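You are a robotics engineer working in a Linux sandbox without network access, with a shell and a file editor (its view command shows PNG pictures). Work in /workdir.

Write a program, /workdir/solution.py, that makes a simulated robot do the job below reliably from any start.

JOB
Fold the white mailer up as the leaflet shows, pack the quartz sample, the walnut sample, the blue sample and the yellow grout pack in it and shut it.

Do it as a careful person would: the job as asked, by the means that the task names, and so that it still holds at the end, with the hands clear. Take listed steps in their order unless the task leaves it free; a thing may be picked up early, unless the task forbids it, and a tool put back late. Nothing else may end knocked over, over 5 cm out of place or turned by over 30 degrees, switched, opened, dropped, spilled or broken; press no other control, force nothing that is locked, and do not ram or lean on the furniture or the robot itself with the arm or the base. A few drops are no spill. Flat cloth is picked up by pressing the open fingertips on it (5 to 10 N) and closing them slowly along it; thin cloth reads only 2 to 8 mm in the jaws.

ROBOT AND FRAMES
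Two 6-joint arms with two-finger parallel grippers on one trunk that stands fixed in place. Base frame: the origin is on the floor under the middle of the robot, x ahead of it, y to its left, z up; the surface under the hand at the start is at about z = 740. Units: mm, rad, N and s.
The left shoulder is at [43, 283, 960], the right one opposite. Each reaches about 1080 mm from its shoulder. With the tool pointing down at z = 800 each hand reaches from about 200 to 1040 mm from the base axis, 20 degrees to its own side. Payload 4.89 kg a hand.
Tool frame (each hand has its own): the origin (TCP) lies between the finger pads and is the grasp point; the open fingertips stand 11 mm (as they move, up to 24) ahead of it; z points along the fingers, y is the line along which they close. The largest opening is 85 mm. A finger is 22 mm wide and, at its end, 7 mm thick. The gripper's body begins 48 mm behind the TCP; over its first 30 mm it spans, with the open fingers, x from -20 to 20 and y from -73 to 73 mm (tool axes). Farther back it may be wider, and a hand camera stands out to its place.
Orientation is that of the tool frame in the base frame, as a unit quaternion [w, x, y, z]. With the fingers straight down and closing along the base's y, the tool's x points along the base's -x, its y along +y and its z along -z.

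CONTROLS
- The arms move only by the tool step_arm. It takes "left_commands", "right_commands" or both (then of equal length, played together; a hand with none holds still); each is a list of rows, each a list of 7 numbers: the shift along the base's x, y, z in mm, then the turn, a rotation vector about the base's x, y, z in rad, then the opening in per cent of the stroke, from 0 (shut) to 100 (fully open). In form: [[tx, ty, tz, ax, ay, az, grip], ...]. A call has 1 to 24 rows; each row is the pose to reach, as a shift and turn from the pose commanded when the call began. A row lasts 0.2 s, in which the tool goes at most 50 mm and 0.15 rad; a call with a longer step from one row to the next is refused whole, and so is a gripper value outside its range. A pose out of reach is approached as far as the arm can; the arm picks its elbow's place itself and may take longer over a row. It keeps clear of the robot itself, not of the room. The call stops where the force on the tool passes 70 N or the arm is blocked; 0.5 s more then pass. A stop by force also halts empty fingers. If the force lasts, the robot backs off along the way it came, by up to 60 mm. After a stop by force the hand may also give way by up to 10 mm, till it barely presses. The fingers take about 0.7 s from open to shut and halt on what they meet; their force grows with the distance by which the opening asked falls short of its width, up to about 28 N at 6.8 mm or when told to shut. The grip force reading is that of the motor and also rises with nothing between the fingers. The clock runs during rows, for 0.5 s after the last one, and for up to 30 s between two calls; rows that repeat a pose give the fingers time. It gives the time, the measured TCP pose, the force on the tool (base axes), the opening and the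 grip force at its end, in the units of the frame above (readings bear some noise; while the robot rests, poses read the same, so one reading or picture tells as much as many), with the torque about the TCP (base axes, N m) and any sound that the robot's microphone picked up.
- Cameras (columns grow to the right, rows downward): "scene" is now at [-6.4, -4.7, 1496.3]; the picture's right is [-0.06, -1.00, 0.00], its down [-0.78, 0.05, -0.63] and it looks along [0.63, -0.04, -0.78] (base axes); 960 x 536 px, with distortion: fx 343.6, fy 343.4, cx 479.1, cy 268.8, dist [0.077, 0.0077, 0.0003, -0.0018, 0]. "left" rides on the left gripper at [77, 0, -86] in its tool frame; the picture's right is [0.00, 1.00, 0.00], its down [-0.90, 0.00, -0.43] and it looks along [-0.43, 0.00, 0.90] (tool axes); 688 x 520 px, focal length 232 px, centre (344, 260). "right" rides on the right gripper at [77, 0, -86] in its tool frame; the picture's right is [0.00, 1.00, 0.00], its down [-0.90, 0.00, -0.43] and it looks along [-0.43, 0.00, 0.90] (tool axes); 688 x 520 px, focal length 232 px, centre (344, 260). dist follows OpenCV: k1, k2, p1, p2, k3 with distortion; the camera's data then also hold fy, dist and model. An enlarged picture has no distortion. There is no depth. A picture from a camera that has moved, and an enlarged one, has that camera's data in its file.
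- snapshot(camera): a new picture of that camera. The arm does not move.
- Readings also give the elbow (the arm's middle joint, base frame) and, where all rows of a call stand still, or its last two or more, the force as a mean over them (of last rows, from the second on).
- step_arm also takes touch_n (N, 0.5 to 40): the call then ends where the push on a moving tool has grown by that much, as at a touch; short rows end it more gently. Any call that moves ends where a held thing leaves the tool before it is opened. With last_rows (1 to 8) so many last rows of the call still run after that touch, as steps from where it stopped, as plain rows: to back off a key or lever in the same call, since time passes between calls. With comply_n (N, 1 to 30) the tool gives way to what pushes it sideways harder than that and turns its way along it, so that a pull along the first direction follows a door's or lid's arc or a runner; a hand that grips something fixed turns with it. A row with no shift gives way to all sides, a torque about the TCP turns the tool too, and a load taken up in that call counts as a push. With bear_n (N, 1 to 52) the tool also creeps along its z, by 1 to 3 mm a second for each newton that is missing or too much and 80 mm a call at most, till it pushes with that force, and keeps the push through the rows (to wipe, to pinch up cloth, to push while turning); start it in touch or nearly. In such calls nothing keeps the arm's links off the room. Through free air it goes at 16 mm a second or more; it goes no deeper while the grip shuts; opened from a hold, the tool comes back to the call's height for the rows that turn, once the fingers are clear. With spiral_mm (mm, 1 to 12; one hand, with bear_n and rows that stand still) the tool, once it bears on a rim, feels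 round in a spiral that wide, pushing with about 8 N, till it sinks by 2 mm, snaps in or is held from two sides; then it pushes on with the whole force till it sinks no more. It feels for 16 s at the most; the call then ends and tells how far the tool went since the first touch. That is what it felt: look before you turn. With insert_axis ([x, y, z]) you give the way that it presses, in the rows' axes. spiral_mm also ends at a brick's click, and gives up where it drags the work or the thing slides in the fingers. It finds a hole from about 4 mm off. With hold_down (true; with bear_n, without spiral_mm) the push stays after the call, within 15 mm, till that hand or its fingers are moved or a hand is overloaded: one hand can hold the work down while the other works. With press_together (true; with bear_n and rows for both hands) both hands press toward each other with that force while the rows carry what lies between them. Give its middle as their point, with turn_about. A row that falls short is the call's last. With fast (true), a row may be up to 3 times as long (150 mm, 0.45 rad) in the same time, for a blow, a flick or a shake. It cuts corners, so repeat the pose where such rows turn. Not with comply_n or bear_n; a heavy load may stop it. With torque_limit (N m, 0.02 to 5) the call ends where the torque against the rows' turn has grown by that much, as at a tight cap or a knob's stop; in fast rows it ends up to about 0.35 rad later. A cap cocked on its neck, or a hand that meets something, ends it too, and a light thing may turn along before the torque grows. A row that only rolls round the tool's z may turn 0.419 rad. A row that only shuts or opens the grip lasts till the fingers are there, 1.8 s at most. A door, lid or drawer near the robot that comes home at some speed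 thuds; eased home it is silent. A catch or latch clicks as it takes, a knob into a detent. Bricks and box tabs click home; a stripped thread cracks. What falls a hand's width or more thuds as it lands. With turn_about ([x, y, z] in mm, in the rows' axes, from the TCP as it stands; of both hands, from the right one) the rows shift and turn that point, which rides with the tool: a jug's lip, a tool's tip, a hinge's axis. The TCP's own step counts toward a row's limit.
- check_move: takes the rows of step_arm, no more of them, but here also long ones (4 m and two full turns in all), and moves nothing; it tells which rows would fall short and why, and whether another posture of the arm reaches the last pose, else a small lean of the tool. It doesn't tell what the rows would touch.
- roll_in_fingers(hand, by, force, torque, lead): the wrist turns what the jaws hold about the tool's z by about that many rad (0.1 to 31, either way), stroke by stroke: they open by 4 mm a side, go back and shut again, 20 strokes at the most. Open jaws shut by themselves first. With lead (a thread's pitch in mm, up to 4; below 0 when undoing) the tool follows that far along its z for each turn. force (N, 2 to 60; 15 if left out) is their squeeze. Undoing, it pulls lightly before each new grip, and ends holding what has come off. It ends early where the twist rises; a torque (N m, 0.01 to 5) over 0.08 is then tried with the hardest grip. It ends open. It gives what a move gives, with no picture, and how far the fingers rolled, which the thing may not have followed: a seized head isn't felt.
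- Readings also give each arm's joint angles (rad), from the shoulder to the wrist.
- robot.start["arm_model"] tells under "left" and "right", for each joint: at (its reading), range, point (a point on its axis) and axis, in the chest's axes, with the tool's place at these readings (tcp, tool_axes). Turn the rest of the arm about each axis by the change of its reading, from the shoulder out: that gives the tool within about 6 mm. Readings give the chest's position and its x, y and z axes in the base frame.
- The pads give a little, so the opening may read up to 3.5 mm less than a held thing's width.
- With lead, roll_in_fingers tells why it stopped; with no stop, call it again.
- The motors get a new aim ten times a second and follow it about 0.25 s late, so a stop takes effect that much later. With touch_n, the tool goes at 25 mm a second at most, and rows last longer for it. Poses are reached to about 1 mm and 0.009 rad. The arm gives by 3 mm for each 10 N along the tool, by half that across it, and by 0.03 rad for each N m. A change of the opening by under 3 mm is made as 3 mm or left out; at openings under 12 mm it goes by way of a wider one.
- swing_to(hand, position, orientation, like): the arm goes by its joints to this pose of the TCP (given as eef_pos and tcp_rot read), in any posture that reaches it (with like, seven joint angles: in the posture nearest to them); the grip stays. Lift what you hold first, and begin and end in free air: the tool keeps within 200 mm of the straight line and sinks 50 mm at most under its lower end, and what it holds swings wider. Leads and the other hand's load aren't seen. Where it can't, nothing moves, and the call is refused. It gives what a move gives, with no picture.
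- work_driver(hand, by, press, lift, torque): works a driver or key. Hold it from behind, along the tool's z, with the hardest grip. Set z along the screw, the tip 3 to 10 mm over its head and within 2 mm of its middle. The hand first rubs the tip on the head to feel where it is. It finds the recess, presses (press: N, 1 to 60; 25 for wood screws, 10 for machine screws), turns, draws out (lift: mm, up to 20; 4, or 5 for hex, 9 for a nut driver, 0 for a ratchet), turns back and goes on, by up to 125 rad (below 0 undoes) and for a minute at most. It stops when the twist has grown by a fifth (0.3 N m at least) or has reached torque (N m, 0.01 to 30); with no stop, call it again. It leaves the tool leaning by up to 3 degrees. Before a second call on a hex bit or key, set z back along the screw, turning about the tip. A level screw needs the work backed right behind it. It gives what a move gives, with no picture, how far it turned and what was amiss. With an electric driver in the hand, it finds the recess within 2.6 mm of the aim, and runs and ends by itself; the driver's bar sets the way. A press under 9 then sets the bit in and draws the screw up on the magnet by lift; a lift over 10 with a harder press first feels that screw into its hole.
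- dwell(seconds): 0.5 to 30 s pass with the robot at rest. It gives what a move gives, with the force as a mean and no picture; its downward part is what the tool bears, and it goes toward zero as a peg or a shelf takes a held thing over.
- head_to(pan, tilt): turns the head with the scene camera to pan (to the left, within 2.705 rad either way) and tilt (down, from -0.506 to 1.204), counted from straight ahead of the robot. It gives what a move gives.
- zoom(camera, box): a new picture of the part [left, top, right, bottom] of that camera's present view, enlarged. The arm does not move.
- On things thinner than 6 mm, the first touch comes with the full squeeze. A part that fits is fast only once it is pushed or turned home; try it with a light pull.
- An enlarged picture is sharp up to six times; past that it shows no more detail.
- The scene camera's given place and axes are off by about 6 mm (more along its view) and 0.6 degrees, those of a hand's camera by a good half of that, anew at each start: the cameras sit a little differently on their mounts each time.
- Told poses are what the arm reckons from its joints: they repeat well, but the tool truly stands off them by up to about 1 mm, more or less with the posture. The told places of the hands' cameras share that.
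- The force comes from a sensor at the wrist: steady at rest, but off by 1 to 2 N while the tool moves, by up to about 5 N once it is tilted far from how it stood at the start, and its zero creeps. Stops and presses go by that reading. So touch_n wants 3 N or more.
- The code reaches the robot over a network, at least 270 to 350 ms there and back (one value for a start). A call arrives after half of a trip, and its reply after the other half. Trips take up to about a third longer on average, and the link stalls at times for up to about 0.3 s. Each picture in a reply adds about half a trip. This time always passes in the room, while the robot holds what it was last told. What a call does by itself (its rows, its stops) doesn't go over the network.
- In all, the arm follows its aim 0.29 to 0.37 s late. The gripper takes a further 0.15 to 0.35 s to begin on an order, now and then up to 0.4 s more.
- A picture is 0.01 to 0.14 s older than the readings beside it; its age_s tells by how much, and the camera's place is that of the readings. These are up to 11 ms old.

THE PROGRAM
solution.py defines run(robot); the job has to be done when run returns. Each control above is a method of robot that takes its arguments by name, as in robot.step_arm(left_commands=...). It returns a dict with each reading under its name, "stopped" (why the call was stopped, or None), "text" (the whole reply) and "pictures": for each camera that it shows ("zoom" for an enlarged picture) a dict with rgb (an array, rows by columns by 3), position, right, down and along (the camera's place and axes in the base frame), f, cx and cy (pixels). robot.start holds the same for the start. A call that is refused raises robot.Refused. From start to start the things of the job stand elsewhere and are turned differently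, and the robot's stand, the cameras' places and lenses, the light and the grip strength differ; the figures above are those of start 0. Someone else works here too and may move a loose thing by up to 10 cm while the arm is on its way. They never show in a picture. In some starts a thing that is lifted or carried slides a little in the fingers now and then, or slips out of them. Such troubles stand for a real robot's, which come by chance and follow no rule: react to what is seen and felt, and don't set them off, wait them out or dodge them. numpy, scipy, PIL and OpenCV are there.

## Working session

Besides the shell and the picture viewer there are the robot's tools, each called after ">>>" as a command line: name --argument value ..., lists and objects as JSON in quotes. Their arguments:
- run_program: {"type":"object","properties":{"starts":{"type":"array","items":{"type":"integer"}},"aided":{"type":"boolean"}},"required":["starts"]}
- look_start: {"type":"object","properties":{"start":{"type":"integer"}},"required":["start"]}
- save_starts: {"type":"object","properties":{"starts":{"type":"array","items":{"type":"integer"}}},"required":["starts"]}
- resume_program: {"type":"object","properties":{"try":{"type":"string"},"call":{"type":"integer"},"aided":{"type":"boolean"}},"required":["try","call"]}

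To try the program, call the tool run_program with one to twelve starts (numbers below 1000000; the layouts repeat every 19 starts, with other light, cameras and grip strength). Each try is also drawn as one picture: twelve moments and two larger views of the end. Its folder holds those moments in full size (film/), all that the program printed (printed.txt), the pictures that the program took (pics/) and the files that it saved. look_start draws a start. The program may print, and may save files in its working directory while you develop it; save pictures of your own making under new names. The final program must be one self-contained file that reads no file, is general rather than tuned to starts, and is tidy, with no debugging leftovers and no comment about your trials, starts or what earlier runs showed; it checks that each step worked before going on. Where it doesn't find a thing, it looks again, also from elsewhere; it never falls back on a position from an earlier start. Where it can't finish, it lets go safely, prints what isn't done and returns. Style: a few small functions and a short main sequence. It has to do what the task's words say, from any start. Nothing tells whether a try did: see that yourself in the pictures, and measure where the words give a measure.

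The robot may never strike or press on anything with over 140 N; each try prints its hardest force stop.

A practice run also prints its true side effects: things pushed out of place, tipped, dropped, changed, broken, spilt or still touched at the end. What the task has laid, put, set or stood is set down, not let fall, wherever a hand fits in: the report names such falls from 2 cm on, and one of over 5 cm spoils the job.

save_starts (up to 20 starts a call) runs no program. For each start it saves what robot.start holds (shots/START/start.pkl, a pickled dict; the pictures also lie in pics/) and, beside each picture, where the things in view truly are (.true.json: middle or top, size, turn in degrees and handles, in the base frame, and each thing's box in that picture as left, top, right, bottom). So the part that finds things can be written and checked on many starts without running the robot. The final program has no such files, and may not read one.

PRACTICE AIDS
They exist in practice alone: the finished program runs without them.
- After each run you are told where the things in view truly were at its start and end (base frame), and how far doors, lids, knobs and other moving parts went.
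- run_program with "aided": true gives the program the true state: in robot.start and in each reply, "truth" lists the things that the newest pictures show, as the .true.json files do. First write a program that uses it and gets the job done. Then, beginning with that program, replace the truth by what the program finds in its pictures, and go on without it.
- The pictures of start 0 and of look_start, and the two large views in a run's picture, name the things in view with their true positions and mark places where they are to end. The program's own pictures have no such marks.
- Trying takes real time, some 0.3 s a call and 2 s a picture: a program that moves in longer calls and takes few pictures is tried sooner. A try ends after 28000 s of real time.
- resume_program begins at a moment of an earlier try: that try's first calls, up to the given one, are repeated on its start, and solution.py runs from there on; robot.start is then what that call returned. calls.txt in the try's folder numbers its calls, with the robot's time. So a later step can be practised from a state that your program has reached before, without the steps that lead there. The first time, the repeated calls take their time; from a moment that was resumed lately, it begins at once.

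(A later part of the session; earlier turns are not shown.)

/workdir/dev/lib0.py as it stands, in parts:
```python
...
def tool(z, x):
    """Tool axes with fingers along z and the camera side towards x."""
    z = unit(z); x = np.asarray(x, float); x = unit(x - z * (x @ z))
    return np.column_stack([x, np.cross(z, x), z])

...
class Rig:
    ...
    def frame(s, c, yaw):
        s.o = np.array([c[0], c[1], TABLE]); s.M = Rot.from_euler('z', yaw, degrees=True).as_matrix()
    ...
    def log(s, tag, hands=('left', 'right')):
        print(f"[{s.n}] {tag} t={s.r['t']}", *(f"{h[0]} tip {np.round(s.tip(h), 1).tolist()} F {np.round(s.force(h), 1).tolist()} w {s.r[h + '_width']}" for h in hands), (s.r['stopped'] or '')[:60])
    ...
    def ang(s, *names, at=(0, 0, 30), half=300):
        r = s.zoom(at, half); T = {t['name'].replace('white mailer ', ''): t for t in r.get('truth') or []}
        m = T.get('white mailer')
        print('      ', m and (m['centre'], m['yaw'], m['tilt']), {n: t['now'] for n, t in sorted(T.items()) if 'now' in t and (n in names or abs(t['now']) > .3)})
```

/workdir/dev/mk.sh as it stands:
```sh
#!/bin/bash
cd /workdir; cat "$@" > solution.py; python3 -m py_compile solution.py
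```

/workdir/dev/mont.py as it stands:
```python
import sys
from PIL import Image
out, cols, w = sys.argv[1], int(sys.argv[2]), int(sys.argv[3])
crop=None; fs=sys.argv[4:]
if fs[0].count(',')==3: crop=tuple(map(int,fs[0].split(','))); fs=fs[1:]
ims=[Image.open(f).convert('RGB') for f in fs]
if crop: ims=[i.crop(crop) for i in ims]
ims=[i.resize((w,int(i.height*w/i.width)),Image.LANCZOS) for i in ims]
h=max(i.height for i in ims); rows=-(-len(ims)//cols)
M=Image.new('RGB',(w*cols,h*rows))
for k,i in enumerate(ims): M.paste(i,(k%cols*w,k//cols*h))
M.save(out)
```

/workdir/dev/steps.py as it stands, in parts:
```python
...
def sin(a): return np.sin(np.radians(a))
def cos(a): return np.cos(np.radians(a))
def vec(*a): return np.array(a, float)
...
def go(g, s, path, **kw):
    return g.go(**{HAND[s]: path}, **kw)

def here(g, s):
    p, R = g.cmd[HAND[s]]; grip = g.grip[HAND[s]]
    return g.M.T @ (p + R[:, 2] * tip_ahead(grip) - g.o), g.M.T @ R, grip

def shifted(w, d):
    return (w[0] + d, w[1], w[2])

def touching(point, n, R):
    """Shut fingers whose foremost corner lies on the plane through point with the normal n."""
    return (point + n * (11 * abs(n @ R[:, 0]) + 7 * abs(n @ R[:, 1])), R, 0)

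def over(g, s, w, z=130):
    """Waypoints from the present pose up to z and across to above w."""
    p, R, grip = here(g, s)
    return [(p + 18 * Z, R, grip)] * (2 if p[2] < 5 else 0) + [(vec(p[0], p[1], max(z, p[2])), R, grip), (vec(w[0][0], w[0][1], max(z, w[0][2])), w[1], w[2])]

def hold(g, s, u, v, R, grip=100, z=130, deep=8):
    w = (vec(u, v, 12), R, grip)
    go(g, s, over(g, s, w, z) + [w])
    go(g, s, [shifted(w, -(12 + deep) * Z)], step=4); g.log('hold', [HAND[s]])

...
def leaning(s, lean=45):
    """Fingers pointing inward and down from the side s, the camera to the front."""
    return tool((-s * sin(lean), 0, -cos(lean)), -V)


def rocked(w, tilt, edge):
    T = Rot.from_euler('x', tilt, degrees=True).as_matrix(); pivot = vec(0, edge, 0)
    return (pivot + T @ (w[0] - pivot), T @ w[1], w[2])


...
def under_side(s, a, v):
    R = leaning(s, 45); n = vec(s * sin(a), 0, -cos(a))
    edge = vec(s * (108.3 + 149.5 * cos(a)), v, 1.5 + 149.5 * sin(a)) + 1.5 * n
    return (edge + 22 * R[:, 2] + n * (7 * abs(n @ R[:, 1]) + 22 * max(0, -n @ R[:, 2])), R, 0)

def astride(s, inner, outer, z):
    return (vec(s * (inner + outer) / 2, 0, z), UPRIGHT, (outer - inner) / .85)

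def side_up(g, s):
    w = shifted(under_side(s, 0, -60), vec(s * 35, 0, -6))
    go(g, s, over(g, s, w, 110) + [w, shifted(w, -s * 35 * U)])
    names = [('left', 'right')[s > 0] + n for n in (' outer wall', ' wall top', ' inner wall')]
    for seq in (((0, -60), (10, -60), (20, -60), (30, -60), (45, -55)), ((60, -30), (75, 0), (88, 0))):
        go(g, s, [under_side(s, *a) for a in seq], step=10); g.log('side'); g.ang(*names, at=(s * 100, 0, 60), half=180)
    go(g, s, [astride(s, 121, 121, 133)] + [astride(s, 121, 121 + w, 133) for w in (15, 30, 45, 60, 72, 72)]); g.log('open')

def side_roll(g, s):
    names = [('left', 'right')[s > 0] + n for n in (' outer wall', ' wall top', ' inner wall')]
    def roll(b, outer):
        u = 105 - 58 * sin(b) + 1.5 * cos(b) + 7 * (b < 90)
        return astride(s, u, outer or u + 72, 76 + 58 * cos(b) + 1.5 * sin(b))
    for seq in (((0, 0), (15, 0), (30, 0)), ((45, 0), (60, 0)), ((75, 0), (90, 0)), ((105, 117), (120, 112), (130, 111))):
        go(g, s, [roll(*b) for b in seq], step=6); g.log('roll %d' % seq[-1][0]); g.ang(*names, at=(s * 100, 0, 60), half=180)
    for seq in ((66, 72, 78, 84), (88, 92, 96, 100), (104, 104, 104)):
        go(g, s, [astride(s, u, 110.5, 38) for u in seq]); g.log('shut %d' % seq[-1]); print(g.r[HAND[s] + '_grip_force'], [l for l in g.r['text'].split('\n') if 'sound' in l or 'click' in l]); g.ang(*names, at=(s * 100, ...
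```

```bash
cd /workdir && head -12 runs/022_start18/printed.txt | cut -c1-220; ls runs/022_start18/pics | grep zoom.png | tr '\n' ' '; cat runs/022_start18/calls.txt | tail -26 | tr '\n' ';'; python3 dev/mont.py pics/m.png 2 640 $(ls runs/022_start18/pics/*zoom.png | sed -n '2p;3p;5p;6p') runs/022_start18/film/1[01]*.png
```

```text
   RESYNC left [-0.7 -0.2 -8.8]
[4] hold t=129.2 l tip [-29.4, 14.2, 2.6] F [-4.5, -9.1, 30.8] w 85.7 
   RESYNC right [  1.1 -45.   64. ]
[6] right front ear t=137.7 l tip [-31.8, 17.3, 2.2] F [-9.6, -0.2, 27.7] w 86.8 r tip [110.7, -30.7, 37.3] F [2.8, 0.4, 0.2] w 0.0 
       ([417.0, 77.0, 741.0], -92.0, 0) {'back wall': 75.2, 'front wall': 71.9, 'left back ear': -1.2, 'left front ear': -1.0, 'right back ear': -1.2, 'right front ear': 80.0}
[8] right front ear t=140.9 l tip [-31.8, 17.3, 2.2] F [-9.3, -0.4, 27.8] w 86.8 r tip [68.9, -45.2, 32.9] F [3.2, 0.7, -0.2] w 0.0 
       ([417.0, 77.0, 741.0], -92.0, 0) {'back wall': 75.2, 'front wall': 65.4, 'left back ear': -1.2, 'left front ear': -1.0, 'right back ear': -1.2, 'right front ear': 138.5}
       ([417.0, 77.0, 741.0], -92.0, 0) {'back wall': 75.2, 'front wall': 65.2, 'left back ear': -1.2, 'left front ear': -1.0, 'right back ear': -1.2, 'right front ear': 72.6}
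[13] right back ear t=153.6 l tip [-31.5, 17.3, 2.2] F [-8.4, -0.3, 27.4] w 86.8 r tip [111.1, 28.6, 35.3] F [2.3, 0.9, -0.4] w 0.0 
       ([417.0, 76.0, 741.0], -92.0, 0) {'back wall': 78.1, 'front wall': 65.2, 'left back ear': -1.2, 'right back ear': 80.3, 'right front ear': 72.6}
[15] right back ear t=156.7 l tip [-31.6, 18.0, 2.2] F [-7.9, 1.6, 27.2] w 86.8 r tip [70.8, 43.7, 32.0] F [8.3, -0.6, -0.9] w 0.0 
       ([418.0, 76.0, 741.0], -91.0, 0) {'back wall': 74.1, 'front wall': 65.2, 'left back ear': -1.2, 'lid': 7.9, 'right back ear': 148.6, 'right front ear': 72.6}
077_zoom.png 079_zoom.png 082_zoom.png 086_zoom.png 088_zoom.png 090_zoom.png 46 116.9 s zoom;47 119.0 s step_arm;48 119.5 s snapshot;49 122.5 s step_arm;50 127.5 s step_arm;51 129.2 s step_arm;52 132.3 s step_arm;53 137.7 s step_arm;54 138.0 s zoom;55 140.9 s step_arm;56 141.2 s zoom;57 145.6 s step_arm;58 146.0 s zoom;59 149.4 s step_arm;60 153.6 s step_arm;61 153.9 s zoom;62 156.7 s step_arm;63 157.1 s zoom;64 161.5 s step_arm;65 161.9 s zoom;66 163.6 s step_arm;67 167.0 s step_arm;68 171.3 s step_arm;69 173.4 s step_arm;70 175.8 s step_arm;71 177.1 s step_arm;
```

View /workdir/pics/m.png

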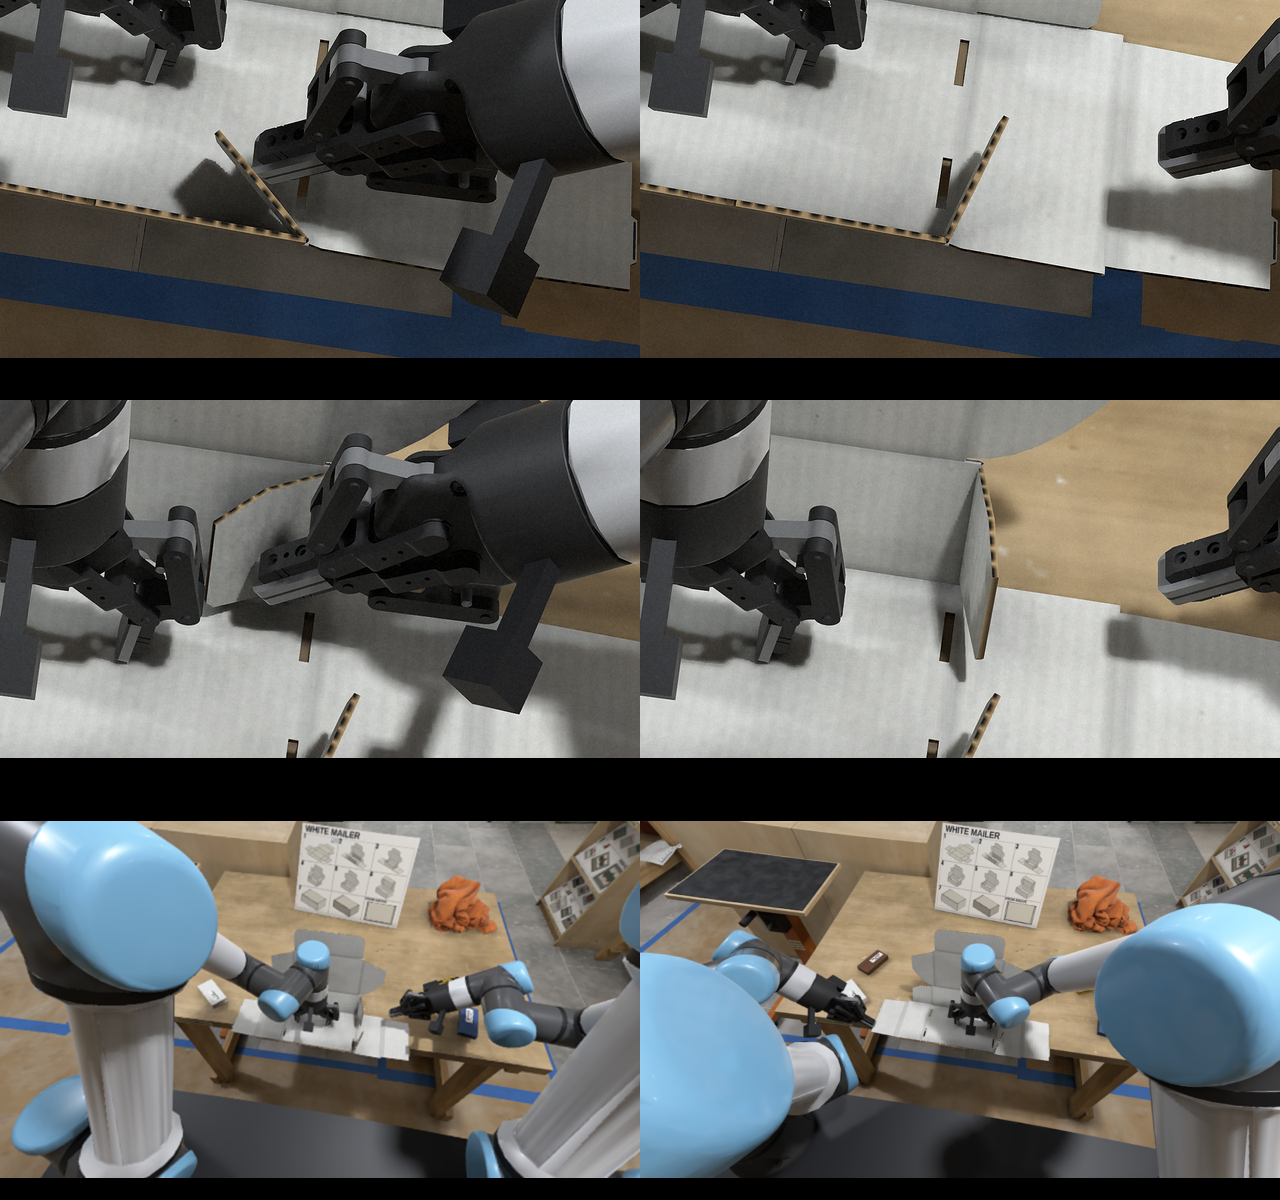

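```bash
cd /workdir && python3 - <<'E'
import pickle, json
s=pickle.load(open('shots/18/start.pkl','rb'))
m=s['arm_model']
for h in m:
    print(h, json.dumps(m[h])[:1500] if isinstance(m[h],(dict,list)) else m[h])
print(s['text'][-900:])
E
```

```text
left {"at": [-0.13195, 0.31486, 0.00017, 1.52786, 1.84289, 1.56992, -0.1323], "range": [[-2.96706, 2.96706], [-1.65806, 1.95477], [0.0, 0.0], [0.03491, 2.86234], [-1.15192, 4.76475], [-2.96706, 2.96706], [-3.05433, 3.05433]], "point": [[60.0, 420.0, 0.0], [78.1, 283.2, 0.0], [78.1, 283.2, 0.0], [191.4, 430.4, 404.1], [565.7, 480.0, 298.8], [582.4, 354.1, 298.8], [681.6, 367.2, 198.8]], "axis": [[0.0, 0.0, -1.0], [-0.1315, 0.9913, 0.0], [0.0, 0.0, 0.0], [-0.1315, 0.9913, 0.0], [0.1315, -0.9913, 0.0], [0.9913, 0.1315, 0.0002], [-0.0003, 0.0009, 1.0]], "slides": [false, false, false, false, false, false, false], "tcp": [681.6, 367.1, 56.8], "tool_axes": [[-1.0, 0.0004, -0.0003], [0.0004, 1.0, -0.0009], [0.0003, -0.0009, -1.0]]}
right {"at": [0.20735, 0.35308, 0.0, 1.42663, 1.78024, 1.56992, 0.20682], "range": [[-2.96706, 2.96706], [-1.65806, 1.95477], [0.0, 0.0], [0.03491, 2.86234], [-1.15192, 4.76475], [-2.96706, 2.96706], [-3.05433, 3.05433]], "point": [[60.0, -420.0, 0.0], [31.6, -285.0, 0.0], [31.6, -285.0, 0.0], [202.4, -382.9, 398.8], [577.6, -304.0, 317.5], [551.5, -179.7, 317.5], [649.4, -159.0, 217.5]], "axis": [[0.0, 0.0, 1.0], [-0.2058, 0.9786, 0.0], [0.0, 0.0, 0.0], [-0.2058, 0.9786, 0.0], [0.2058, -0.9786, 0.0], [-0.9786, -0.2058, -0.0005], [0.0003, 0.0009, -1.0]], "slides": [false, false, false, false, false, false, false], "tcp": [649.4, -158.9, 75.5], "tool_axes": [[-1.0, -0.0004, -0.0003], [-0.0004, 1.0, 0.0009], [0.0003, 0.0009, -1.0]]}
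t: 0.0
left_eef_pos: [681.7, 366.8, 1016.8]
left_tcp_rot: [0.0, 0.0, 1.0, -0.001]
left_ft_force: [0.0, 0.2, -0.1]
left_moment: [-0.03, 0.0, 0.0]
left_width: 85.3
left_grip_force: 0.1
left_joint angles: [-0.133, 0.314, 0.0, 1.527, 1.843, 1.569, -0.133]
left_elbow: [192.1, 430.0, 1363.9]
right_eef_pos: [649.3, -159.0, 1035.4]
right_tcp_rot: [0.0, 0.0, 1.0, 0.001]
right_ft_force: [0.1, -0.2, -0.1]
right_moment: [0.02, 0.01, 0.0]
right_width: 85.3
right_grip_force: 0.0
right_joint angles: [0.208, 0.353, 0.0, 1.426, 1.78, 1.571, 0.208]
right_elbow: [202.3, -383.2, 1358.9]
chest position: [-0.0, -0.0, 960.1]
chest axes: [[1.0, -0.0002, 0.0], [0.0002, 1.0, 0.0], [0.0, 0.0, 1.0]]
head pan, tilt: [0.154, 0.944]
```

```bash
cd /workdir
python3 - <<'E'
s=open('dev/steps.py').read()
a=s.index('def side_up'); b=s.index('def side_roll')
s=s[:a]+'''def side_up(g, s, edge):
    R = leaning(s, 45)
    w = (vec(s * 280, 42, 7), R, 0)
    hold(g, -s, -s * 45, edge + 14, tool(-Z, -s * U), grip=62, deep=5, z=40); held = here(g, -s)
    go(g, s, over(g, s, w, 110) + [w])
    go(g, -s, [rocked(held, t, edge) for t in (5, 10, 15, 20)]); g.log('rock')
    go(g, s, [(vec(s * 246, 42, 7), R, 0)], step=10); g.log('under')
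    go(g, -s, [rocked(held, t, edge) for t in (15, 10, 5, 0)]); g.log('rock')
    names = [('left', 'right')[s > 0] + n for n in (' outer wall', ' wall top', ' inner wall')]
    for seq in (((10, 42), (20, 42), (30, 42), (45, 30)), ((60, 15), (75, 0), (88, 0))):
        go(g, s, [under_side(s, *a) for a in seq], step=10); g.log('side'); g.ang(*names, at=(s * 100, 0, 60), half=180)
    go(g, s, [astride(s, 121, 121, 133)] + [astride(s, 121, 121 + w, 133) for w in (15, 30, 45, 60, 72, 72)]); g.log('open')

'''+s[b:]
open('dev/steps.py','w').write(s)
E
cat > dev/e4.py <<'E'

def run(robot):
    g = Rig(robot); g.frame((418, 76), -91)
    go(g, -1, [shifted(here(g, -1), 60 * Z)])
    side_up(g, 1, -23); side_roll(g, 1)
E
dev/mk.sh dev/lib0.py dev/steps.py dev/e4.py
```

```text
(no output)
```

>>> resume_program --try "022_start18" --call 64 --aided true

```text
start 18: the program ran to its end; ended at 212 s after 29 calls; force stops 0; side effects: wj mailer is still touched; wj mailer right side is still touched; wj mailer right inner is still touched; picture: runs/023_start18/film.png
truly, at the start (base frame, mm): white mailer middle [591.0, 89.0, 741.0], turned -84.0 degrees; quartz sample middle [485.0, 438.0, 750.0], turned -131.0 degrees; white mailer inside top [595.0, 90.0, 743.0], turned -84.0 degrees; walnut sample middle [628.0, 419.0, 749.0], turned -26.0 degrees; blue sample middle [503.0, -355.0, 749.0], turned -10.0 degrees; yellow grout pack middle [637.0, -313.0, 749.0], turned -66.0 degrees; white mailer right inner wall middle [615.0, -133.0, 741.0], turned to 0.0 degrees (shut 90.0, open 0.0); white mailer right wall top middle [611.0, -94.0, 741.0], turned to 0.0 degrees (shut 90.0, open 0.0); white mailer left inner wall middle [567.0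, 312.0, 741.0], turned to 0.0 degrees (shut 90.0, open 0.0); white mailer left back ear middle [678.0, 235.0, 741.0], turned to 0.0 degrees (shut 90.0, open 0.0); white mailer left wall top middle [571.0, 273.0, 741.0], turned to 0.0 degrees (shut 90.0, open 0.0); white mailer right outer wall middle [606.0, -55.0, 741.0], turned to -0.0 degrees (shut 90.0, open 0.0); white mailer left lid wing middle [782.0, 235.0, 741.0], turned to 0.0 degrees (shut 90.0, open 0.0); white mailer left outer wall middle [575.0, 234.0, 741.0], turned to -0.0 degrees (shut 90.0, open 0.0); white mailer right back ear middle [707.0, -34.0, 741.0], turned to 0.0 degrees (shut 90.0, open 0.0); white mailer right front ear middle [504.0, -56.0, 741.0], turned to -0.0 degrees (shut 90.0, open 0.0)
truly, at the end (base frame, mm): white mailer middle [420.0, 71.0, 741.0], turned -91.0 degrees; quartz sample middle [485.0, 438.0, 750.0], turned -131.0 degrees; white mailer inside top [424.0, 71.0, 743.0], turned -91.0 degrees; walnut sample middle [628.0, 419.0, 749.0], turned -26.0 degrees; blue sample middle [503.0, -355.0, 749.0], turned -10.0 degrees; yellow grout pack middle [637.0, -313.0, 749.0], turned -66.0 degrees; white mailer right wall top middle [418.0, -37.0, 818.0], turned to 7.3 degrees (shut 90.0, open 0.0); white mailer right inner wall middle [419.0, -2.0, 815.0], turned to 93.6 degrees (shut 90.0, open 0.0); white mailer right outer wall middle [418.0, -38.0, 778.0], turned to 89.6 degrees (shut 90.0, open 0.0); white mailer right front ear middle [365.0, -33.0, 786.0], turned to 89.4 degrees (shut 90.0, open 0.0); white mailer front wall middle [339.0, 72.0, 774.0], turned to 65.5 degrees (shut 90.0, open 0.0); white mailer left outer wall middle [423.0, 216.0, 742.0], turned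 to 0.0 degrees (shut 90.0, open 0.0); white mailer back wall middle [499.0, 69.0, 776.0], turned to 69.9 degrees (shut 90.0, open 0.0); white mailer left front ear middle [341.0, 207.0, 773.0], turned to -1.0 degrees (shut 90.0, open 0.0); white mailer left back ear middle [502.0, 204.0, 774.0], turned to -1.2 degrees (shut 90.0, open 0.0); white mailer left wall top middle [423.0, 256.0, 742.0], turned to -0.3 degrees (shut 90.0, open 0.0)
truly, parts that move: white mailer right inner wall turns from 90 (shut) to 0 (open) degrees: 0 at the start, -31.4 to 93.6 on the way, 93.6 at the end; white mailer right wall top turns from 90 (shut) to 0 (open) degrees: 0 at the start, -17.3 to 27.2 on the way, 7.3 at the end; white mailer left inner wall turns from 90 (shut) to 0 (open) degrees: 0 at the start, 0 to 0.3 on the way, 0.3 at the end; white mailer left back ear turns from 90 (shut) to 0 (open) degrees: 0 at the start, -1.2 to 0 on the way, -1.2 at the end; white mailer left wall top turns from 90 (shut) to 0 (open) degrees: 0 at the start, -0.3 to 0 on the way, -0.3 at the end; white mailer right outer wall turns from 90 (shut) to 0 (open) degrees: -0 at the start, -0 to 95.5 on the way, 89.6 at the end; white mailer left lid wing turns from 90 (shut) to 0 (open) degrees: 0 at the start, 0 to 0 on the way, 0 at the end; white mailer left outer wall turns from 90 (shut) to 0 (open) degrees: -0 at the start, -0 to -0 on the way, 0 at the end
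t ear': -1.0, 'right back ear': 98.6, 'right front ear': 97.4, 'right inner wall': 15.3, 'right outer wall': 93.1, 'right wall top': 10.9}
[17] roll 60 t=196.2 l tip [-45.6, -8.1, 2.4] F [-3.4, -0.9, 17.1] w 54.4 r tip [98.2, -0.1, 107.5] F [1.1, 0.4, 2.3] w 72.0 
       ([420.0, 78.0, 741.0], -91.0, 0) {'back wall': 70.3, 'front wall': 65.4, 'left front ear': -1.0, 'right back ear': 106.0, 'right front ear': 105.3, 'right inner wall': 23.4, 'right outer wall': 95.5, 'right wall top': 27.2}
[19] roll 90 t=198.9 l tip [-45.6, -8.1, 2.4] F [-3.5, -0.9, 17.3] w 54.4 r tip [82.7, -0.5, 79.0] F [0.9, 0.1, 3.3] w 72.7 
       ([420.0, 78.0, 741.0], -91.0, 0) {'back wall': 70.2, 'front wall': 65.3, 'left front ear': -1.0, 'right back ear': 105.0, 'right front ear': 103.6, 'right inner wall': 63.4, 'right outer wall': 95.2, 'right wall top': 21.6}
[21] roll 130 t=202.7 l tip [-45.5, -8.1, 2.4] F [-3.2, -1.0, 17.1] w 54.4 r tip [85.9, 0.5, 45.2] F [3.9, 1.4, 11.7] w 58.0 
       ([420.0, 78.0, 741.0], -91.0, 0) {'back wall': 70.0, 'front wall': 64.6, 'left back ear': -1.2, 'left front ear': -1.0, 'right back ear': 89.6, 'right front ear': 89.6, 'right inner wall': 88.2, 'right outer wall': 89.5, 'right wall top': 10.1}
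   STOP 23 stopped in row 4 (right hand): the held thing left the tool; the commanded pose is now the measured one
[24] shut 84 t=207.0 l tip [-44.8, -8.1, 2.9] F [0.3, 0.5, 3.3] w 52.6 r tip [93.5, 0.2, 46.4] F [-7.1, -2.0, 21.4] w 45.4 
13.6 []
       ([419.0, 78.0, 741.0], -91.0, 0) {'back wall': 70.0, 'front wall': 65.0, 'left back ear': -1.2, 'left front ear': -1.0, 'right back ear': 89.6, 'right front ear': 89.5, 'right inner wall': 93.4, 'right outer wall': 89.7, 'right wall top': 7.0}
[26] shut 100 t=209.4 l tip [-44.4, -8.2, 3.0] F [2.2, 0.0, 3.9] w 52.6 r tip [99.9, 1.1, 47.0] F [-12.0, -0.1, 20.6] w 42.1 
13.8 []
       ([420.0, 73.0, 741.0], -91.0, 0) {'back wall': 70.0, 'front wall': 65.2, 'left back ear': -1.2, 'left front ear': -1.0, 'right back ear': 89.5, 'right front ear': 89.4, 'right inner wall': 93.5, 'right outer wall': 89.7, 'right wall top': 7.1}
[28] shut 104 t=211.6 l tip [-44.4, -8.2, 2.9] F [2.0, -0.1, 3.7] w 52.6 r tip [102.0, 1.0, 46.9] F [-11.3, -1.5, 20.9] w 41.8 
13.4 []
       ([420.0, 71.0, 741.0], -91.0, 0) {'back wall': 69.9, 'front wall': 65.4, 'left back ear': -1.2, 'left front ear': -1.0, 'right back ear': 89.5, 'right front ear': 89.4, 'right inner wall': 93.6, 'right outer wall': 89.6, 'right wall top': 7.3}
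```

```bash
cd /workdir && head -14 runs/023_start18/printed.txt | cut -c1-260; ls runs/023_start18/pics | grep zoom.png | tr '\n' ' '; cat runs/023_start18/calls.txt | tail -29 | tr '\n' ';'; python3 dev/mont.py pics/m.png 2 640 $(ls runs/023_start18/pics/*zoom.png | sed -n '2p;5p;6p;9p')
```

```text
   STOP 2 stopped in row 2 (left hand): the held thing left the tool; the commanded pose is now the measured one
[5] hold t=170.6 l tip [-45.4, -8.5, 2.7] F [-2.5, -3.1, 18.8] w 54.7 
[7] rock t=175.7 l tip [-45.1, -11.9, 8.1] F [-1.0, -12.0, 20.4] w 55.1 r tip [279.8, 41.5, 7.6] F [1.7, -0.1, 0.8] w 0.0 
[8] under t=177.5 l tip [-46.7, -12.1, 7.2] F [-6.1, -13.0, 18.4] w 55.4 r tip [247.8, 43.1, 7.1] F [7.4, 3.1, 0.3] w 0.0 
[9] rock t=179.3 l tip [-45.9, -8.1, 2.4] F [-4.6, -1.1, 17.2] w 54.4 r tip [245.8, 41.7, 7.4] F [1.8, 0.5, -0.1] w 0.0 
[10] side t=182.8 l tip [-45.8, -8.1, 2.4] F [-4.2, -1.2, 16.9] w 54.4 r tip [204.8, 30.1, 85.8] F [2.0, 0.6, -0.3] w 0.0 
       ([420.0, 78.0, 741.0], -91.0, 0) {'back wall': 71.2, 'front wall': 65.2, 'left back ear': -1.2, 'left front ear': -1.0, 'right back ear': 78.5, 'right inner wall': 4.3, 'right outer wall': 41.0, 'right wall top': 7.5}
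[12] side t=186.8 l tip [-45.7, -8.1, 2.4] F [-4.0, -1.1, 17.1] w 54.4 r tip [119.8, -0.2, 134.8] F [2.2, 0.3, -0.3] w 0.0 
       ([420.0, 78.0, 741.0], -91.0, 0) {'back wall': 70.4, 'front wall': 65.2, 'left front ear': -1.0, 'right back ear': 86.0, 'right front ear': 85.3, 'right inner wall': 4.6, 'right outer wall': 80.9, 'right wall top': 6.5}
[14] open t=190.8 l tip [-45.7, -8.1, 2.4] F [-4.0, -1.1, 17.2] w 54.4 r tip [157.1, 0.0, 133.1] F [0.8, -0.4, 0.3] w 71.6 
[15] roll 30 t=193.4 l tip [-45.7, -8.1, 2.4] F [-3.5, -1.0, 17.3] w 54.4 r tip [120.4, -0.1, 127.3] F [1.9, -1.1, 0.9] w 71.6 
       ([420.0, 78.0, 741.0], -91.0, 0) {'back wall': 70.4, 'front wall': 65.2, 'left front ear': -1.0, 'right back ear': 98.6, 'right front ear': 97.4, 'right inner wall': 15.3, 'right outer wall': 93.1, 'right wall top': 10.9}
[17] roll 60 t=196.2 l tip [-45.6, -8.1, 2.4] F [-3.4, -0.9, 17.1] w 54.4 r tip [98.2, -0.1, 107.5] F [1.1, 0.4, 2.3] w 72.0 
       ([420.0, 78.0, 741.0], -91.0, 0) {'back wall': 70.3, 'front wall': 65.4, 'left front ear': -1.0, 'right back ear': 106.0, 'right front ear': 105.3, 'right inner wall': 23.4, 'right outer wall': 95.5, 'right wall top': 27.2}
104_zoom.png 106_zoom.png 110_zoom.png 112_zoom.png 114_zoom.png 116_zoom.png 120_zoom.png 122_zoom.png 124_zoom.png 65 161.9 s snapshot;66 163.4 s step_arm;67 164.7 s step_arm;68 168.6 s step_arm;69 170.6 s step_arm;70 173.2 s step_arm;71 175.7 s step_arm;72 177.5 s step_arm;73 179.3 s step_arm;74 182.8 s step_arm;75 183.2 s zoom;76 186.8 s step_arm;77 187.1 s zoom;78 190.8 s step_arm;79 193.4 s step_arm;80 193.8 s zoom;81 196.2 s step_arm;82 196.5 s zoom;83 198.9 s step_arm;84 199.2 s zoom;85 202.7 s step_arm;86 203.2 s zoom;87 205.5 s step_arm;88 207.0 s step_arm;89 207.3 s zoom;90 209.4 s step_arm;91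 209.8 s zoom;92 211.6 s step_arm;93 212.0 s zoom;
```

View /workdir/pics/m.png

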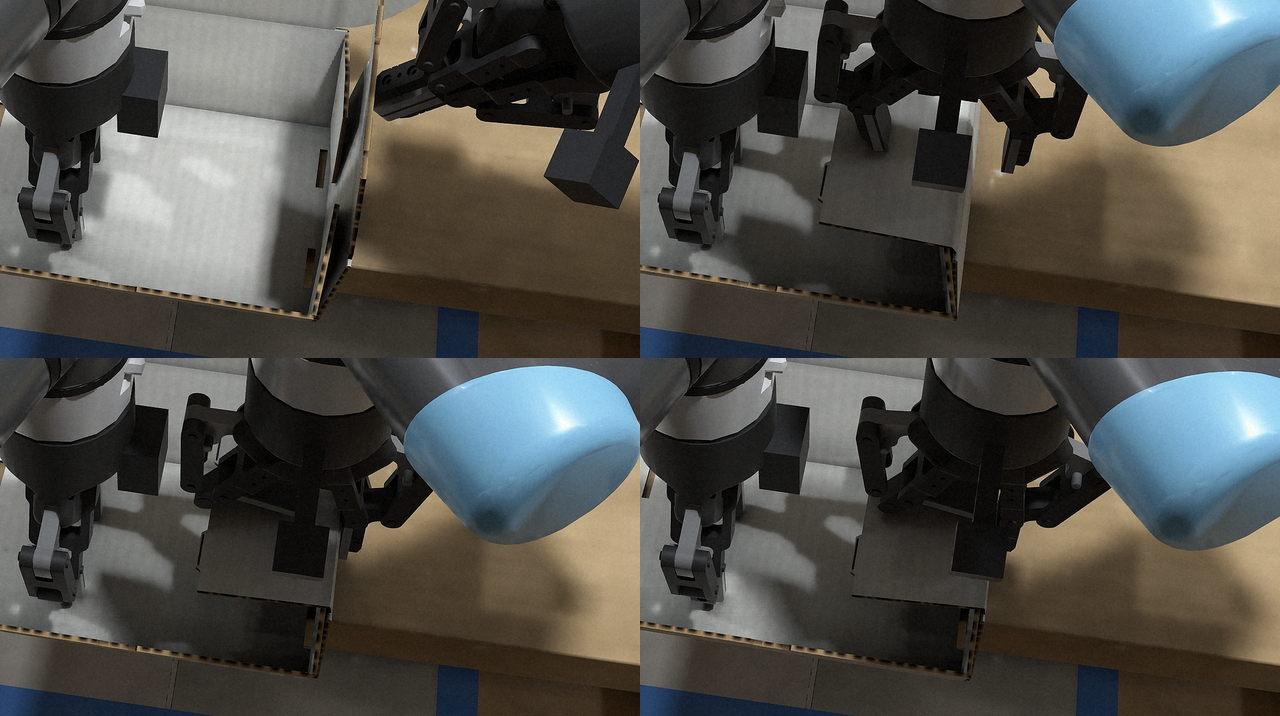

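```bash
cd /workdir
for r in 010 011 012; do echo == $r; cut -c1-200 runs/${r}_start18/printed.txt | tail -22; done; cat dev/e3.py
```

```text
== 010
[5] touch t=13.3 l tip [-25.0, 24.7, 6.4] F [-10.1, 1.1, 29.4] w 85.7 r tip [24.4, -108.4, 2.7] F [0.2, -0.1, 0.2] w 85.3 stopped in row 8 (right hand): the force on the tool changed
[6] press t=16.5 l tip [-24.2, 25.7, 6.1] F [-10.0, 4.9, 28.5] w 86.0 r tip [26.2, -94.4, 2.1] F [1.9, -16.0, 3.3] w 85.7 
[7] lift 4 t=18.1 r tip [26.7, -93.3, 5.4] F [3.6, -14.8, 0.0] w 85.7 
       ([594.0, 89.0, 741.0], -83.0, 0) {'front wall': 2.5}
[9] lift 8 t=20.3 r tip [26.8, -92.7, 10.6] F [3.7, -14.5, -0.5] w 85.7 
       ([594.0, 89.0, 741.0], -83.0, 0) {'front wall': 6.7}
[11] lift 12 t=22.4 r tip [26.8, -92.2, 15.2] F [4.1, -14.5, -0.4] w 85.7 
       ([594.0, 89.0, 741.0], -83.0, 0) {'front wall': 10.3}
[13] lift 15 t=24.5 r tip [27.0, -91.1, 18.9] F [4.4, -14.7, -0.5] w 85.7 
       ([594.0, 89.0, 741.0], -83.0, 0) {'front wall': 13.2}
[15] lift 18 t=26.5 r tip [26.8, -90.1, 23.1] F [3.8, -13.3, -0.7] w 85.7 
       ([594.0, 89.0, 741.0], -83.0, 0) {'front wall': 16.6}
[17] lift 14 t=28.6 r tip [26.8, -90.9, 19.3] F [4.1, -12.6, 0.9] w 85.7 
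       ([594.0, 89.0, 741.0], -83.0, 0) {'front wall': 13.5}
[19] lift 10 t=30.8 r tip [26.9, -92.0, 14.1] F [4.0, -11.9, 1.3] w 85.7 
       ([594.0, 89.0, 741.0], -83.0, 0) {'front wall': 9.3}
[21] lift 7 t=33.1 r tip [26.8, -92.7, 11.0] F [2.8, -5.7, 0.2] w 85.3 
       ([594.0, 89.0, 741.0], -83.0, 0) {'front wall': 6.6}
[23] lift 5 t=35.2 r tip [24.9, -93.3, 8.5] F [0.0, -1.9, -0.3] w 85.3 
       ([594.0, 89.0, 741.0], -83.0, 0) {'front wall': 4.2}
[25] lift 5 t=37.6 r tip [25.2, -99.8, 8.7] F [0.2, 0.1, 0.1] w 85.3 
       ([594.0, 89.0, 741.0], -83.0, 0) {'front wall': 4.1}
== 011
[18] 55 t=65.8 r tip [25.4, -101.1, 54.6] F [2.8, -4.7, 1.9] w 0.0 
       ([604.0, 89.0, 741.0], -83.0, 0) {'front wall': 61.5}
[20] a 70 t=68.2 r tip [24.6, -86.0, 62.2] F [-0.4, -3.8, 2.4] w 0.0 
       ([604.0, 89.0, 741.0], -83.0, 0) {'front wall': 76.3}
[22] a 90 t=70.8 r tip [24.2, -62.4, 63.0] F [-1.2, -2.9, 0.3] w 0.0 
       ([604.0, 89.0, 741.0], -83.0, 0) {'front wall': 95.1}
[24] a 80 t=72.8 r tip [25.0, -72.1, 62.1] F [0.5, -1.9, 1.9] w 0.0 
       ([604.0, 89.0, 741.0], -83.0, 0) {'front wall': 87.5}
[26] a 70 t=74.9 r tip [25.2, -84.1, 61.9] F [0.4, -0.8, 0.2] w 0.0 
       ([604.0, 89.0, 741.0], -83.0, 0) {'front wall': 77.8}
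[28] a 60 t=77.1 r tip [24.9, -95.6, 56.6] F [0.5, -1.4, 1.6] w 0.0 
       ([603.0, 89.0, 741.0], -83.0, 0) {'front wall': 68.4}
[30] a 30 t=80.4 r tip [25.4, -121.7, 30.1] F [0.3, 0.5, 0.5] w 0.0 
       ([603.0, 89.0, 741.0], -83.0, 0) {'front wall': 48.3}
[32] a 110 t=85.6 r tip [24.6, -41.1, 59.8] F [0.2, -3.2, 0.0] w 0.0 
       ([603.0, 89.0, 741.0], -83.0, 0) {'front wall': 112.6}
[34] a 130 t=88.0 r tip [25.0, -27.8, 55.1] F [3.7, -22.7, 14.7] w 0.0 
       ([604.0, 89.0, 741.0], -82.0, 0) {'front wall': 122.7}
[36] a 90 t=91.2 r tip [24.7, -61.0, 62.7] F [0.6, -0.3, 0.1] w 0.0 
       ([604.0, 89.0, 741.0], -82.0, 0) {'front wall': 95.0}
[38] a 50 t=95.0 r tip [25.2, -106.0, 49.2] F [0.3, 0.1, 0.8] w 0.0 
       ([604.0, 89.0, 741.0], -82.0, 0) {'front wall': 66.6}
== 012
[4] hold t=102.2 l tip [-44.3, 33.6, 1.4] F [-2.3, -0.6, 20.2] w 87.1 r tip [22.2, -116.3, 49.1] F [0.2, 0.1, 0.6] w 0.0 
[6] a 110 t=108.0 l tip [-44.1, 33.6, 1.3] F [-3.0, -2.2, 25.5] w 87.1 r tip [79.8, -42.3, 55.3] F [0.4, -3.0, 0.4] w 0.0 
       ([606.0, 89.0, 741.0], -83.0, 0) {'front wall': 119.1}
[8] a 120 t=110.0 l tip [-44.0, 33.7, 1.3] F [-2.8, -1.8, 25.7] w 87.1 r tip [79.4, -34.2, 51.8] F [0.3, -3.3, 1.0] w 0.0 
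       ([606.0, 89.0, 741.0], -83.0, 0) {'front wall': 126.2}
[10] a 126 t=111.8 l tip [-44.1, 33.7, 1.3] F [-2.8, -2.1, 25.6] w 87.1 r tip [79.5, -28.8, 48.3] F [-0.7, -3.5, 0.6] w 0.0 
       ([606.0, 89.0, 741.0], -83.0, 0) {'front wall': 132.2}
[12] a 132 t=113.7 l tip [-44.1, 33.7, 1.3] F [-2.8, -1.7, 25.4] w 87.1 r tip [80.0, -24.9, 46.0] F [0.3, -2.8, 4.3] w 0.0 
       ([606.0, 89.0, 741.0], -83.0, 0) {'front wall': 136.2, 'left front ear': -2.9, 'right front ear': -2.9}
[14] a 140 t=115.7 l tip [-44.1, 33.7, 1.2] F [-3.0, -1.6, 25.3] w 87.1 r tip [79.9, -20.4, 41.7] F [1.0, -5.8, 5.9] w 0.0 
       ([606.0, 89.0, 741.0], -83.0, 0) {'front wall': 141.4, 'left front ear': -13.1, 'right front ear': -13.1}
[16] a 150 t=117.7 l tip [-44.1, 33.7, 1.3] F [-3.0, -1.1, 25.5] w 87.1 r tip [79.9, -15.5, 35.9] F [1.5, -8.8, 9.5] w 0.0 
       ([606.0, 89.0, 741.0], -83.0, 0) {'front wall': 148.1, 'left front ear': -30.0, 'right front ear': -30.0}
[18] a 160 t=119.7 l tip [-44.1, 33.7, 1.2] F [-2.8, -1.3, 25.4] w 87.1 r tip [79.9, -10.5, 26.5] F [1.1, -6.6, 8.2] w 0.0 
       ([607.0, 89.0, 741.0], -83.0, 0) {'front wall': 158.5, 'left front ear': -68.3, 'right front ear': -68.3}
[20] a 170 t=121.6 l tip [-44.1, 33.8, 1.3] F [-2.9, -0.2, 24.3] w 87.1 r tip [80.1, -8.5, 22.1] F [2.9, -14.5, 20.7] w 0.0 
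       ([607.0, 89.0, 741.0], -83.0, 0) {'front wall': 161.8, 'left front ear': -78.9, 'right front ear': -78.9}
       ([607.0, 89.0, 741.0], -83.0, 0) {'front wall': 96.9, 'left front ear': -45.1, 'right front ear': -45.1}
       ([607.0, 89.0, 741.0], -83.0, 0) {'front wall': 96.9, 'left front ear': -45.0, 'right front ear': -45.0}

def run(robot):
    g = Rig(robot); g.frame((604, 89), -82.3)
    def pad(u, v, z, lean=3, grip=100):
        a = np.radians(lean); R = tool((0, np.sin(a), -np.cos(a)), (1, 0, 0))
        return (np.array([u, v, z]) + (42.5 if grip else 7) * np.array([0, np.cos(a), np.sin(a)]), R, grip)
    def face(a, r=55, lean=10):
        a = np.radians(a)
        return pad(80, -66.5 - r * np.cos(a) - 1.5 * np.sin(a), 1.5 + r * np.sin(a) - 1.5 * np.cos(a), lean, 0)
    RL = tool((0, 0, -1), (0, 1, 0))
    p, R = g.pose('left'); R = g.M.T @ R
    g.go(left=[(g.tip('left') + (0, 0, 30), R, 100), ((-60, 50, 30), RL, 100), ((-60, 50, 10), RL, 100)])
    g.go(left=[((-60, 50, -10), RL, 100)], step=3, touch_n=4)
    g.go(left=[(g.tip('left'), RL, 100)] * 3, bear_n=25, hold_down=True); g.log('hold')
    g.go(right=[face(50)], step=10)
    for seq in ([70, 90, 100, 110], [120], [126], [132], [140], [150], [160], [170], [150, 130, 110, 90, 70, 60]):
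        g.go(right=[face(a) for a in seq], step=6); g.log('a %d' % seq[-1]); g.ang('front wall', half=200)
        if np.linalg.norm(g.force('right')) > 15:
            robot.dwell(seconds=10); g.go(right=[face(a) for a in (110, 90, 70, 60)], step=6); g.ang('front wall', half=200); break
    robot.dwell(seconds=30); g.ang('front wall', half=200)
```

```bash
cd /workdir && cat > dev/e5.py <<'E'

def run(robot):
    g = Rig(robot); g.frame((503, 73), -89); s = 1
    R = tool((0, sin(30), -cos(30)), s * U)
    def push(a):
        out, n = vec(0, -cos(a), sin(a)), vec(0, -sin(a), -cos(a))
        return touching(vec(s * 70, -66.5, 1.5) + (59 if a < 100 else 55) * out + 1.5 * n, n, R)
    def release():
        go(g, s, [push(a) for a in (130, 110, 100, 90, 80, 70, 62)], step=6); g.ang('front wall', half=200)
    for t in (10, 30, 30, 30):
        g.ang('front wall', half=200); robot.dwell(seconds=t); print('dwell', t); release()
        go(g, s, [push(a) for a in (70, 90, 110, 130, 140)], step=8)
    release()
E
dev/mk.sh dev/lib0.py dev/steps.py dev/e5.py
```

```text
(no output)
```

>>> resume_program --try "015_start18" --call 13 --aided true

```text
start 18: the program ran to its end; ended at 182 s after 23 calls; force stops 0; side effects: wj mailer is still touched; picture: runs/024_start18/film.png
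truly, at the start (base frame, mm): white mailer middle [591.0, 89.0, 741.0], turned -84.0 degrees; quartz sample middle [485.0, 438.0, 750.0], turned -131.0 degrees; white mailer inside top [595.0, 90.0, 743.0], turned -84.0 degrees; walnut sample middle [628.0, 419.0, 749.0], turned -26.0 degrees; blue sample middle [503.0, -355.0, 749.0], turned -10.0 degrees; yellow grout pack middle [637.0, -313.0, 749.0], turned -66.0 degrees; white mailer right inner wall middle [615.0, -133.0, 741.0], turned to 0.0 degrees (shut 90.0, open 0.0); white mailer right wall top middle [611.0, -94.0, 741.0], turned to 0.0 degrees (shut 90.0, open 0.0); white mailer left inner wall middle [567.0, 312.0, 741.0], turned to 0.0 degrees (shut 90.0, open 0.0); white mailer left back ear middle [678.0, 235.0, 741.0], turned to 0.0 degrees (shut 90.0, open 0.0); white mailer left wall top middle [571.0, 273.0, 741.0], turned to 0.0 degrees (shut 90.0, open 0.0); white mailer right outer wall middle [606.0, -55.0, 741.0], turned to -0.0 degrees (shut 90.0, open 0.0); white mailer left lid wing middle [782.0, 235.0, 741.0], turned to 0.0 degrees (shut 90.0, open 0.0); white mailer left outer wall middle [575.0, 234.0, 741.0], turned to -0.0 degrees (shut 90.0, open 0.0); white mailer right back ear middle [707.0, -34.0, 741.0], turned to 0.0 degrees (shut 90.0, open 0.0); white mailer right front ear middle [504.0, -56.0, 741.0], turned to -0.0 degrees (shut 90.0, open 0.0)
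truly, at the end (base frame, mm): white mailer middle [506.0, 72.0, 741.0], turned -88.0 degrees; quartz sample middle [485.0, 438.0, 750.0], turned -131.0 degrees; white mailer inside top [510.0, 72.0, 743.0], turned -88.0 degrees; walnut sample middle [628.0, 419.0, 749.0], turned -26.0 degrees; yellow grout pack middle [637.0, -313.0, 749.0], turned -66.0 degrees; white mailer back wall middle [609.0, 76.0, 741.0], turned to 0.0 degrees (shut 90.0, open 0.0); white mailer front wall middle [435.0, 70.0, 777.0], turned to 82.1 degrees (shut 90.0, open 0.0); white mailer right front ear middle [439.0, -65.0, 776.0], turned to -1.4 degrees (shut 90.0, open 0.0); white mailer left outer wall middle [501.0, 217.0, 741.0], turned to 0.0 degrees (shut 90.0, open 0.0); white mailer left back ear middle [603.0, 211.0, 742.0], turned to 0.0 degrees (shut 90.0, open 0.0); white mailer left front ear middle [429.0, 205.0, 776.0], turned to -1.4 degrees (shut 90.0, open 0.0); white mailer left wall top middle [500.0, 257.0, 742.0], turned to 0.1 degrees (shut 90.0, open 0.0); white mailer right outer wall middle [511.0, -73.0, 741.0], turned to -0.0 degrees (shut 90.0, open 0.0); white mailer lid middle [710.0, 79.0, 741.0], turned to -0.0 degrees (shut 90.0, open 0.0); white mailer right wall top middle [513.0, -113.0, 742.0], turned to 0.1 degrees (shut 90.0, open 0.0); white mailer right back ear middle [613.0, -59.0, 742.0], turned to 0.0 degrees (shut 90.0, open 0.0)
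truly, parts that move: white mailer right inner wall turns from 90 (shut) to 0 (open) degrees: 0 at the start, 0 to 0 on the way, -0 at the end; white mailer right wall top turns from 90 (shut) to 0 (open) degrees: 0 at the start, 0 to 0.1 on the way, 0.1 at the end; white mailer left inner wall turns from 90 (shut) to 0 (open) degrees: 0 at the start, 0 to 0 on the way, -0 at the end; white mailer left back ear turns from 90 (shut) to 0 (open) degrees: 0 at the start, 0 to 0 on the way, 0 at the end; white mailer left wall top turns from 90 (shut) to 0 (open) degrees: 0 at the start, 0 to 0.1 on the way, 0.1 at the end; white mailer right outer wall turns from 90 (shut) to 0 (open) degrees: -0 at the start, -0 to -0 on the way, -0 at the end; white mailer left lid wing turns from 90 (shut) to 0 (open) degrees: 0 at the start, 0 to 0 on the way, 0 at the end; white mailer left outer wall turns from 90 (shut) to 0 (open) degrees: -0 at the start, -0 to -0 on the way, 0 at the end
       ([506.0, 72.0, 741.0], -88.0, 0) {'front wall': 138.2, 'left front ear': -6.5, 'right front ear': -6.5}
dwell 10
   RESYNC right [ 0.4 -0.8 -3.3]
       ([506.0, 72.0, 741.0], -88.0, 0) {'front wall': 82.1, 'left front ear': -1.3, 'right front ear': -1.3}
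       ([506.0, 72.0, 741.0], -88.0, 0) {'front wall': 135.3, 'left front ear': -1.7, 'right front ear': -1.7}
dwell 30
       ([506.0, 72.0, 741.0], -88.0, 0) {'front wall': 82.1, 'left front ear': -1.3, 'right front ear': -1.3}
       ([506.0, 72.0, 741.0], -88.0, 0) {'front wall': 135.1, 'left front ear': -1.5, 'right front ear': -1.5}
dwell 30
       ([506.0, 72.0, 741.0], -88.0, 0) {'front wall': 82.1, 'left front ear': -1.4, 'right front ear': -1.4}
       ([506.0, 72.0, 741.0], -88.0, 0) {'front wall': 135.0, 'left front ear': -1.4, 'right front ear': -1.4}
dwell 30
       ([506.0, 72.0, 741.0], -88.0, 0) {'front wall': 82.1, 'left front ear': -1.4, 'right front ear': -1.4}
       ([506.0, 72.0, 741.0], -88.0, 0) {'front wall': 82.1, 'left front ear': -1.4, 'right front ear': -1.4}
```

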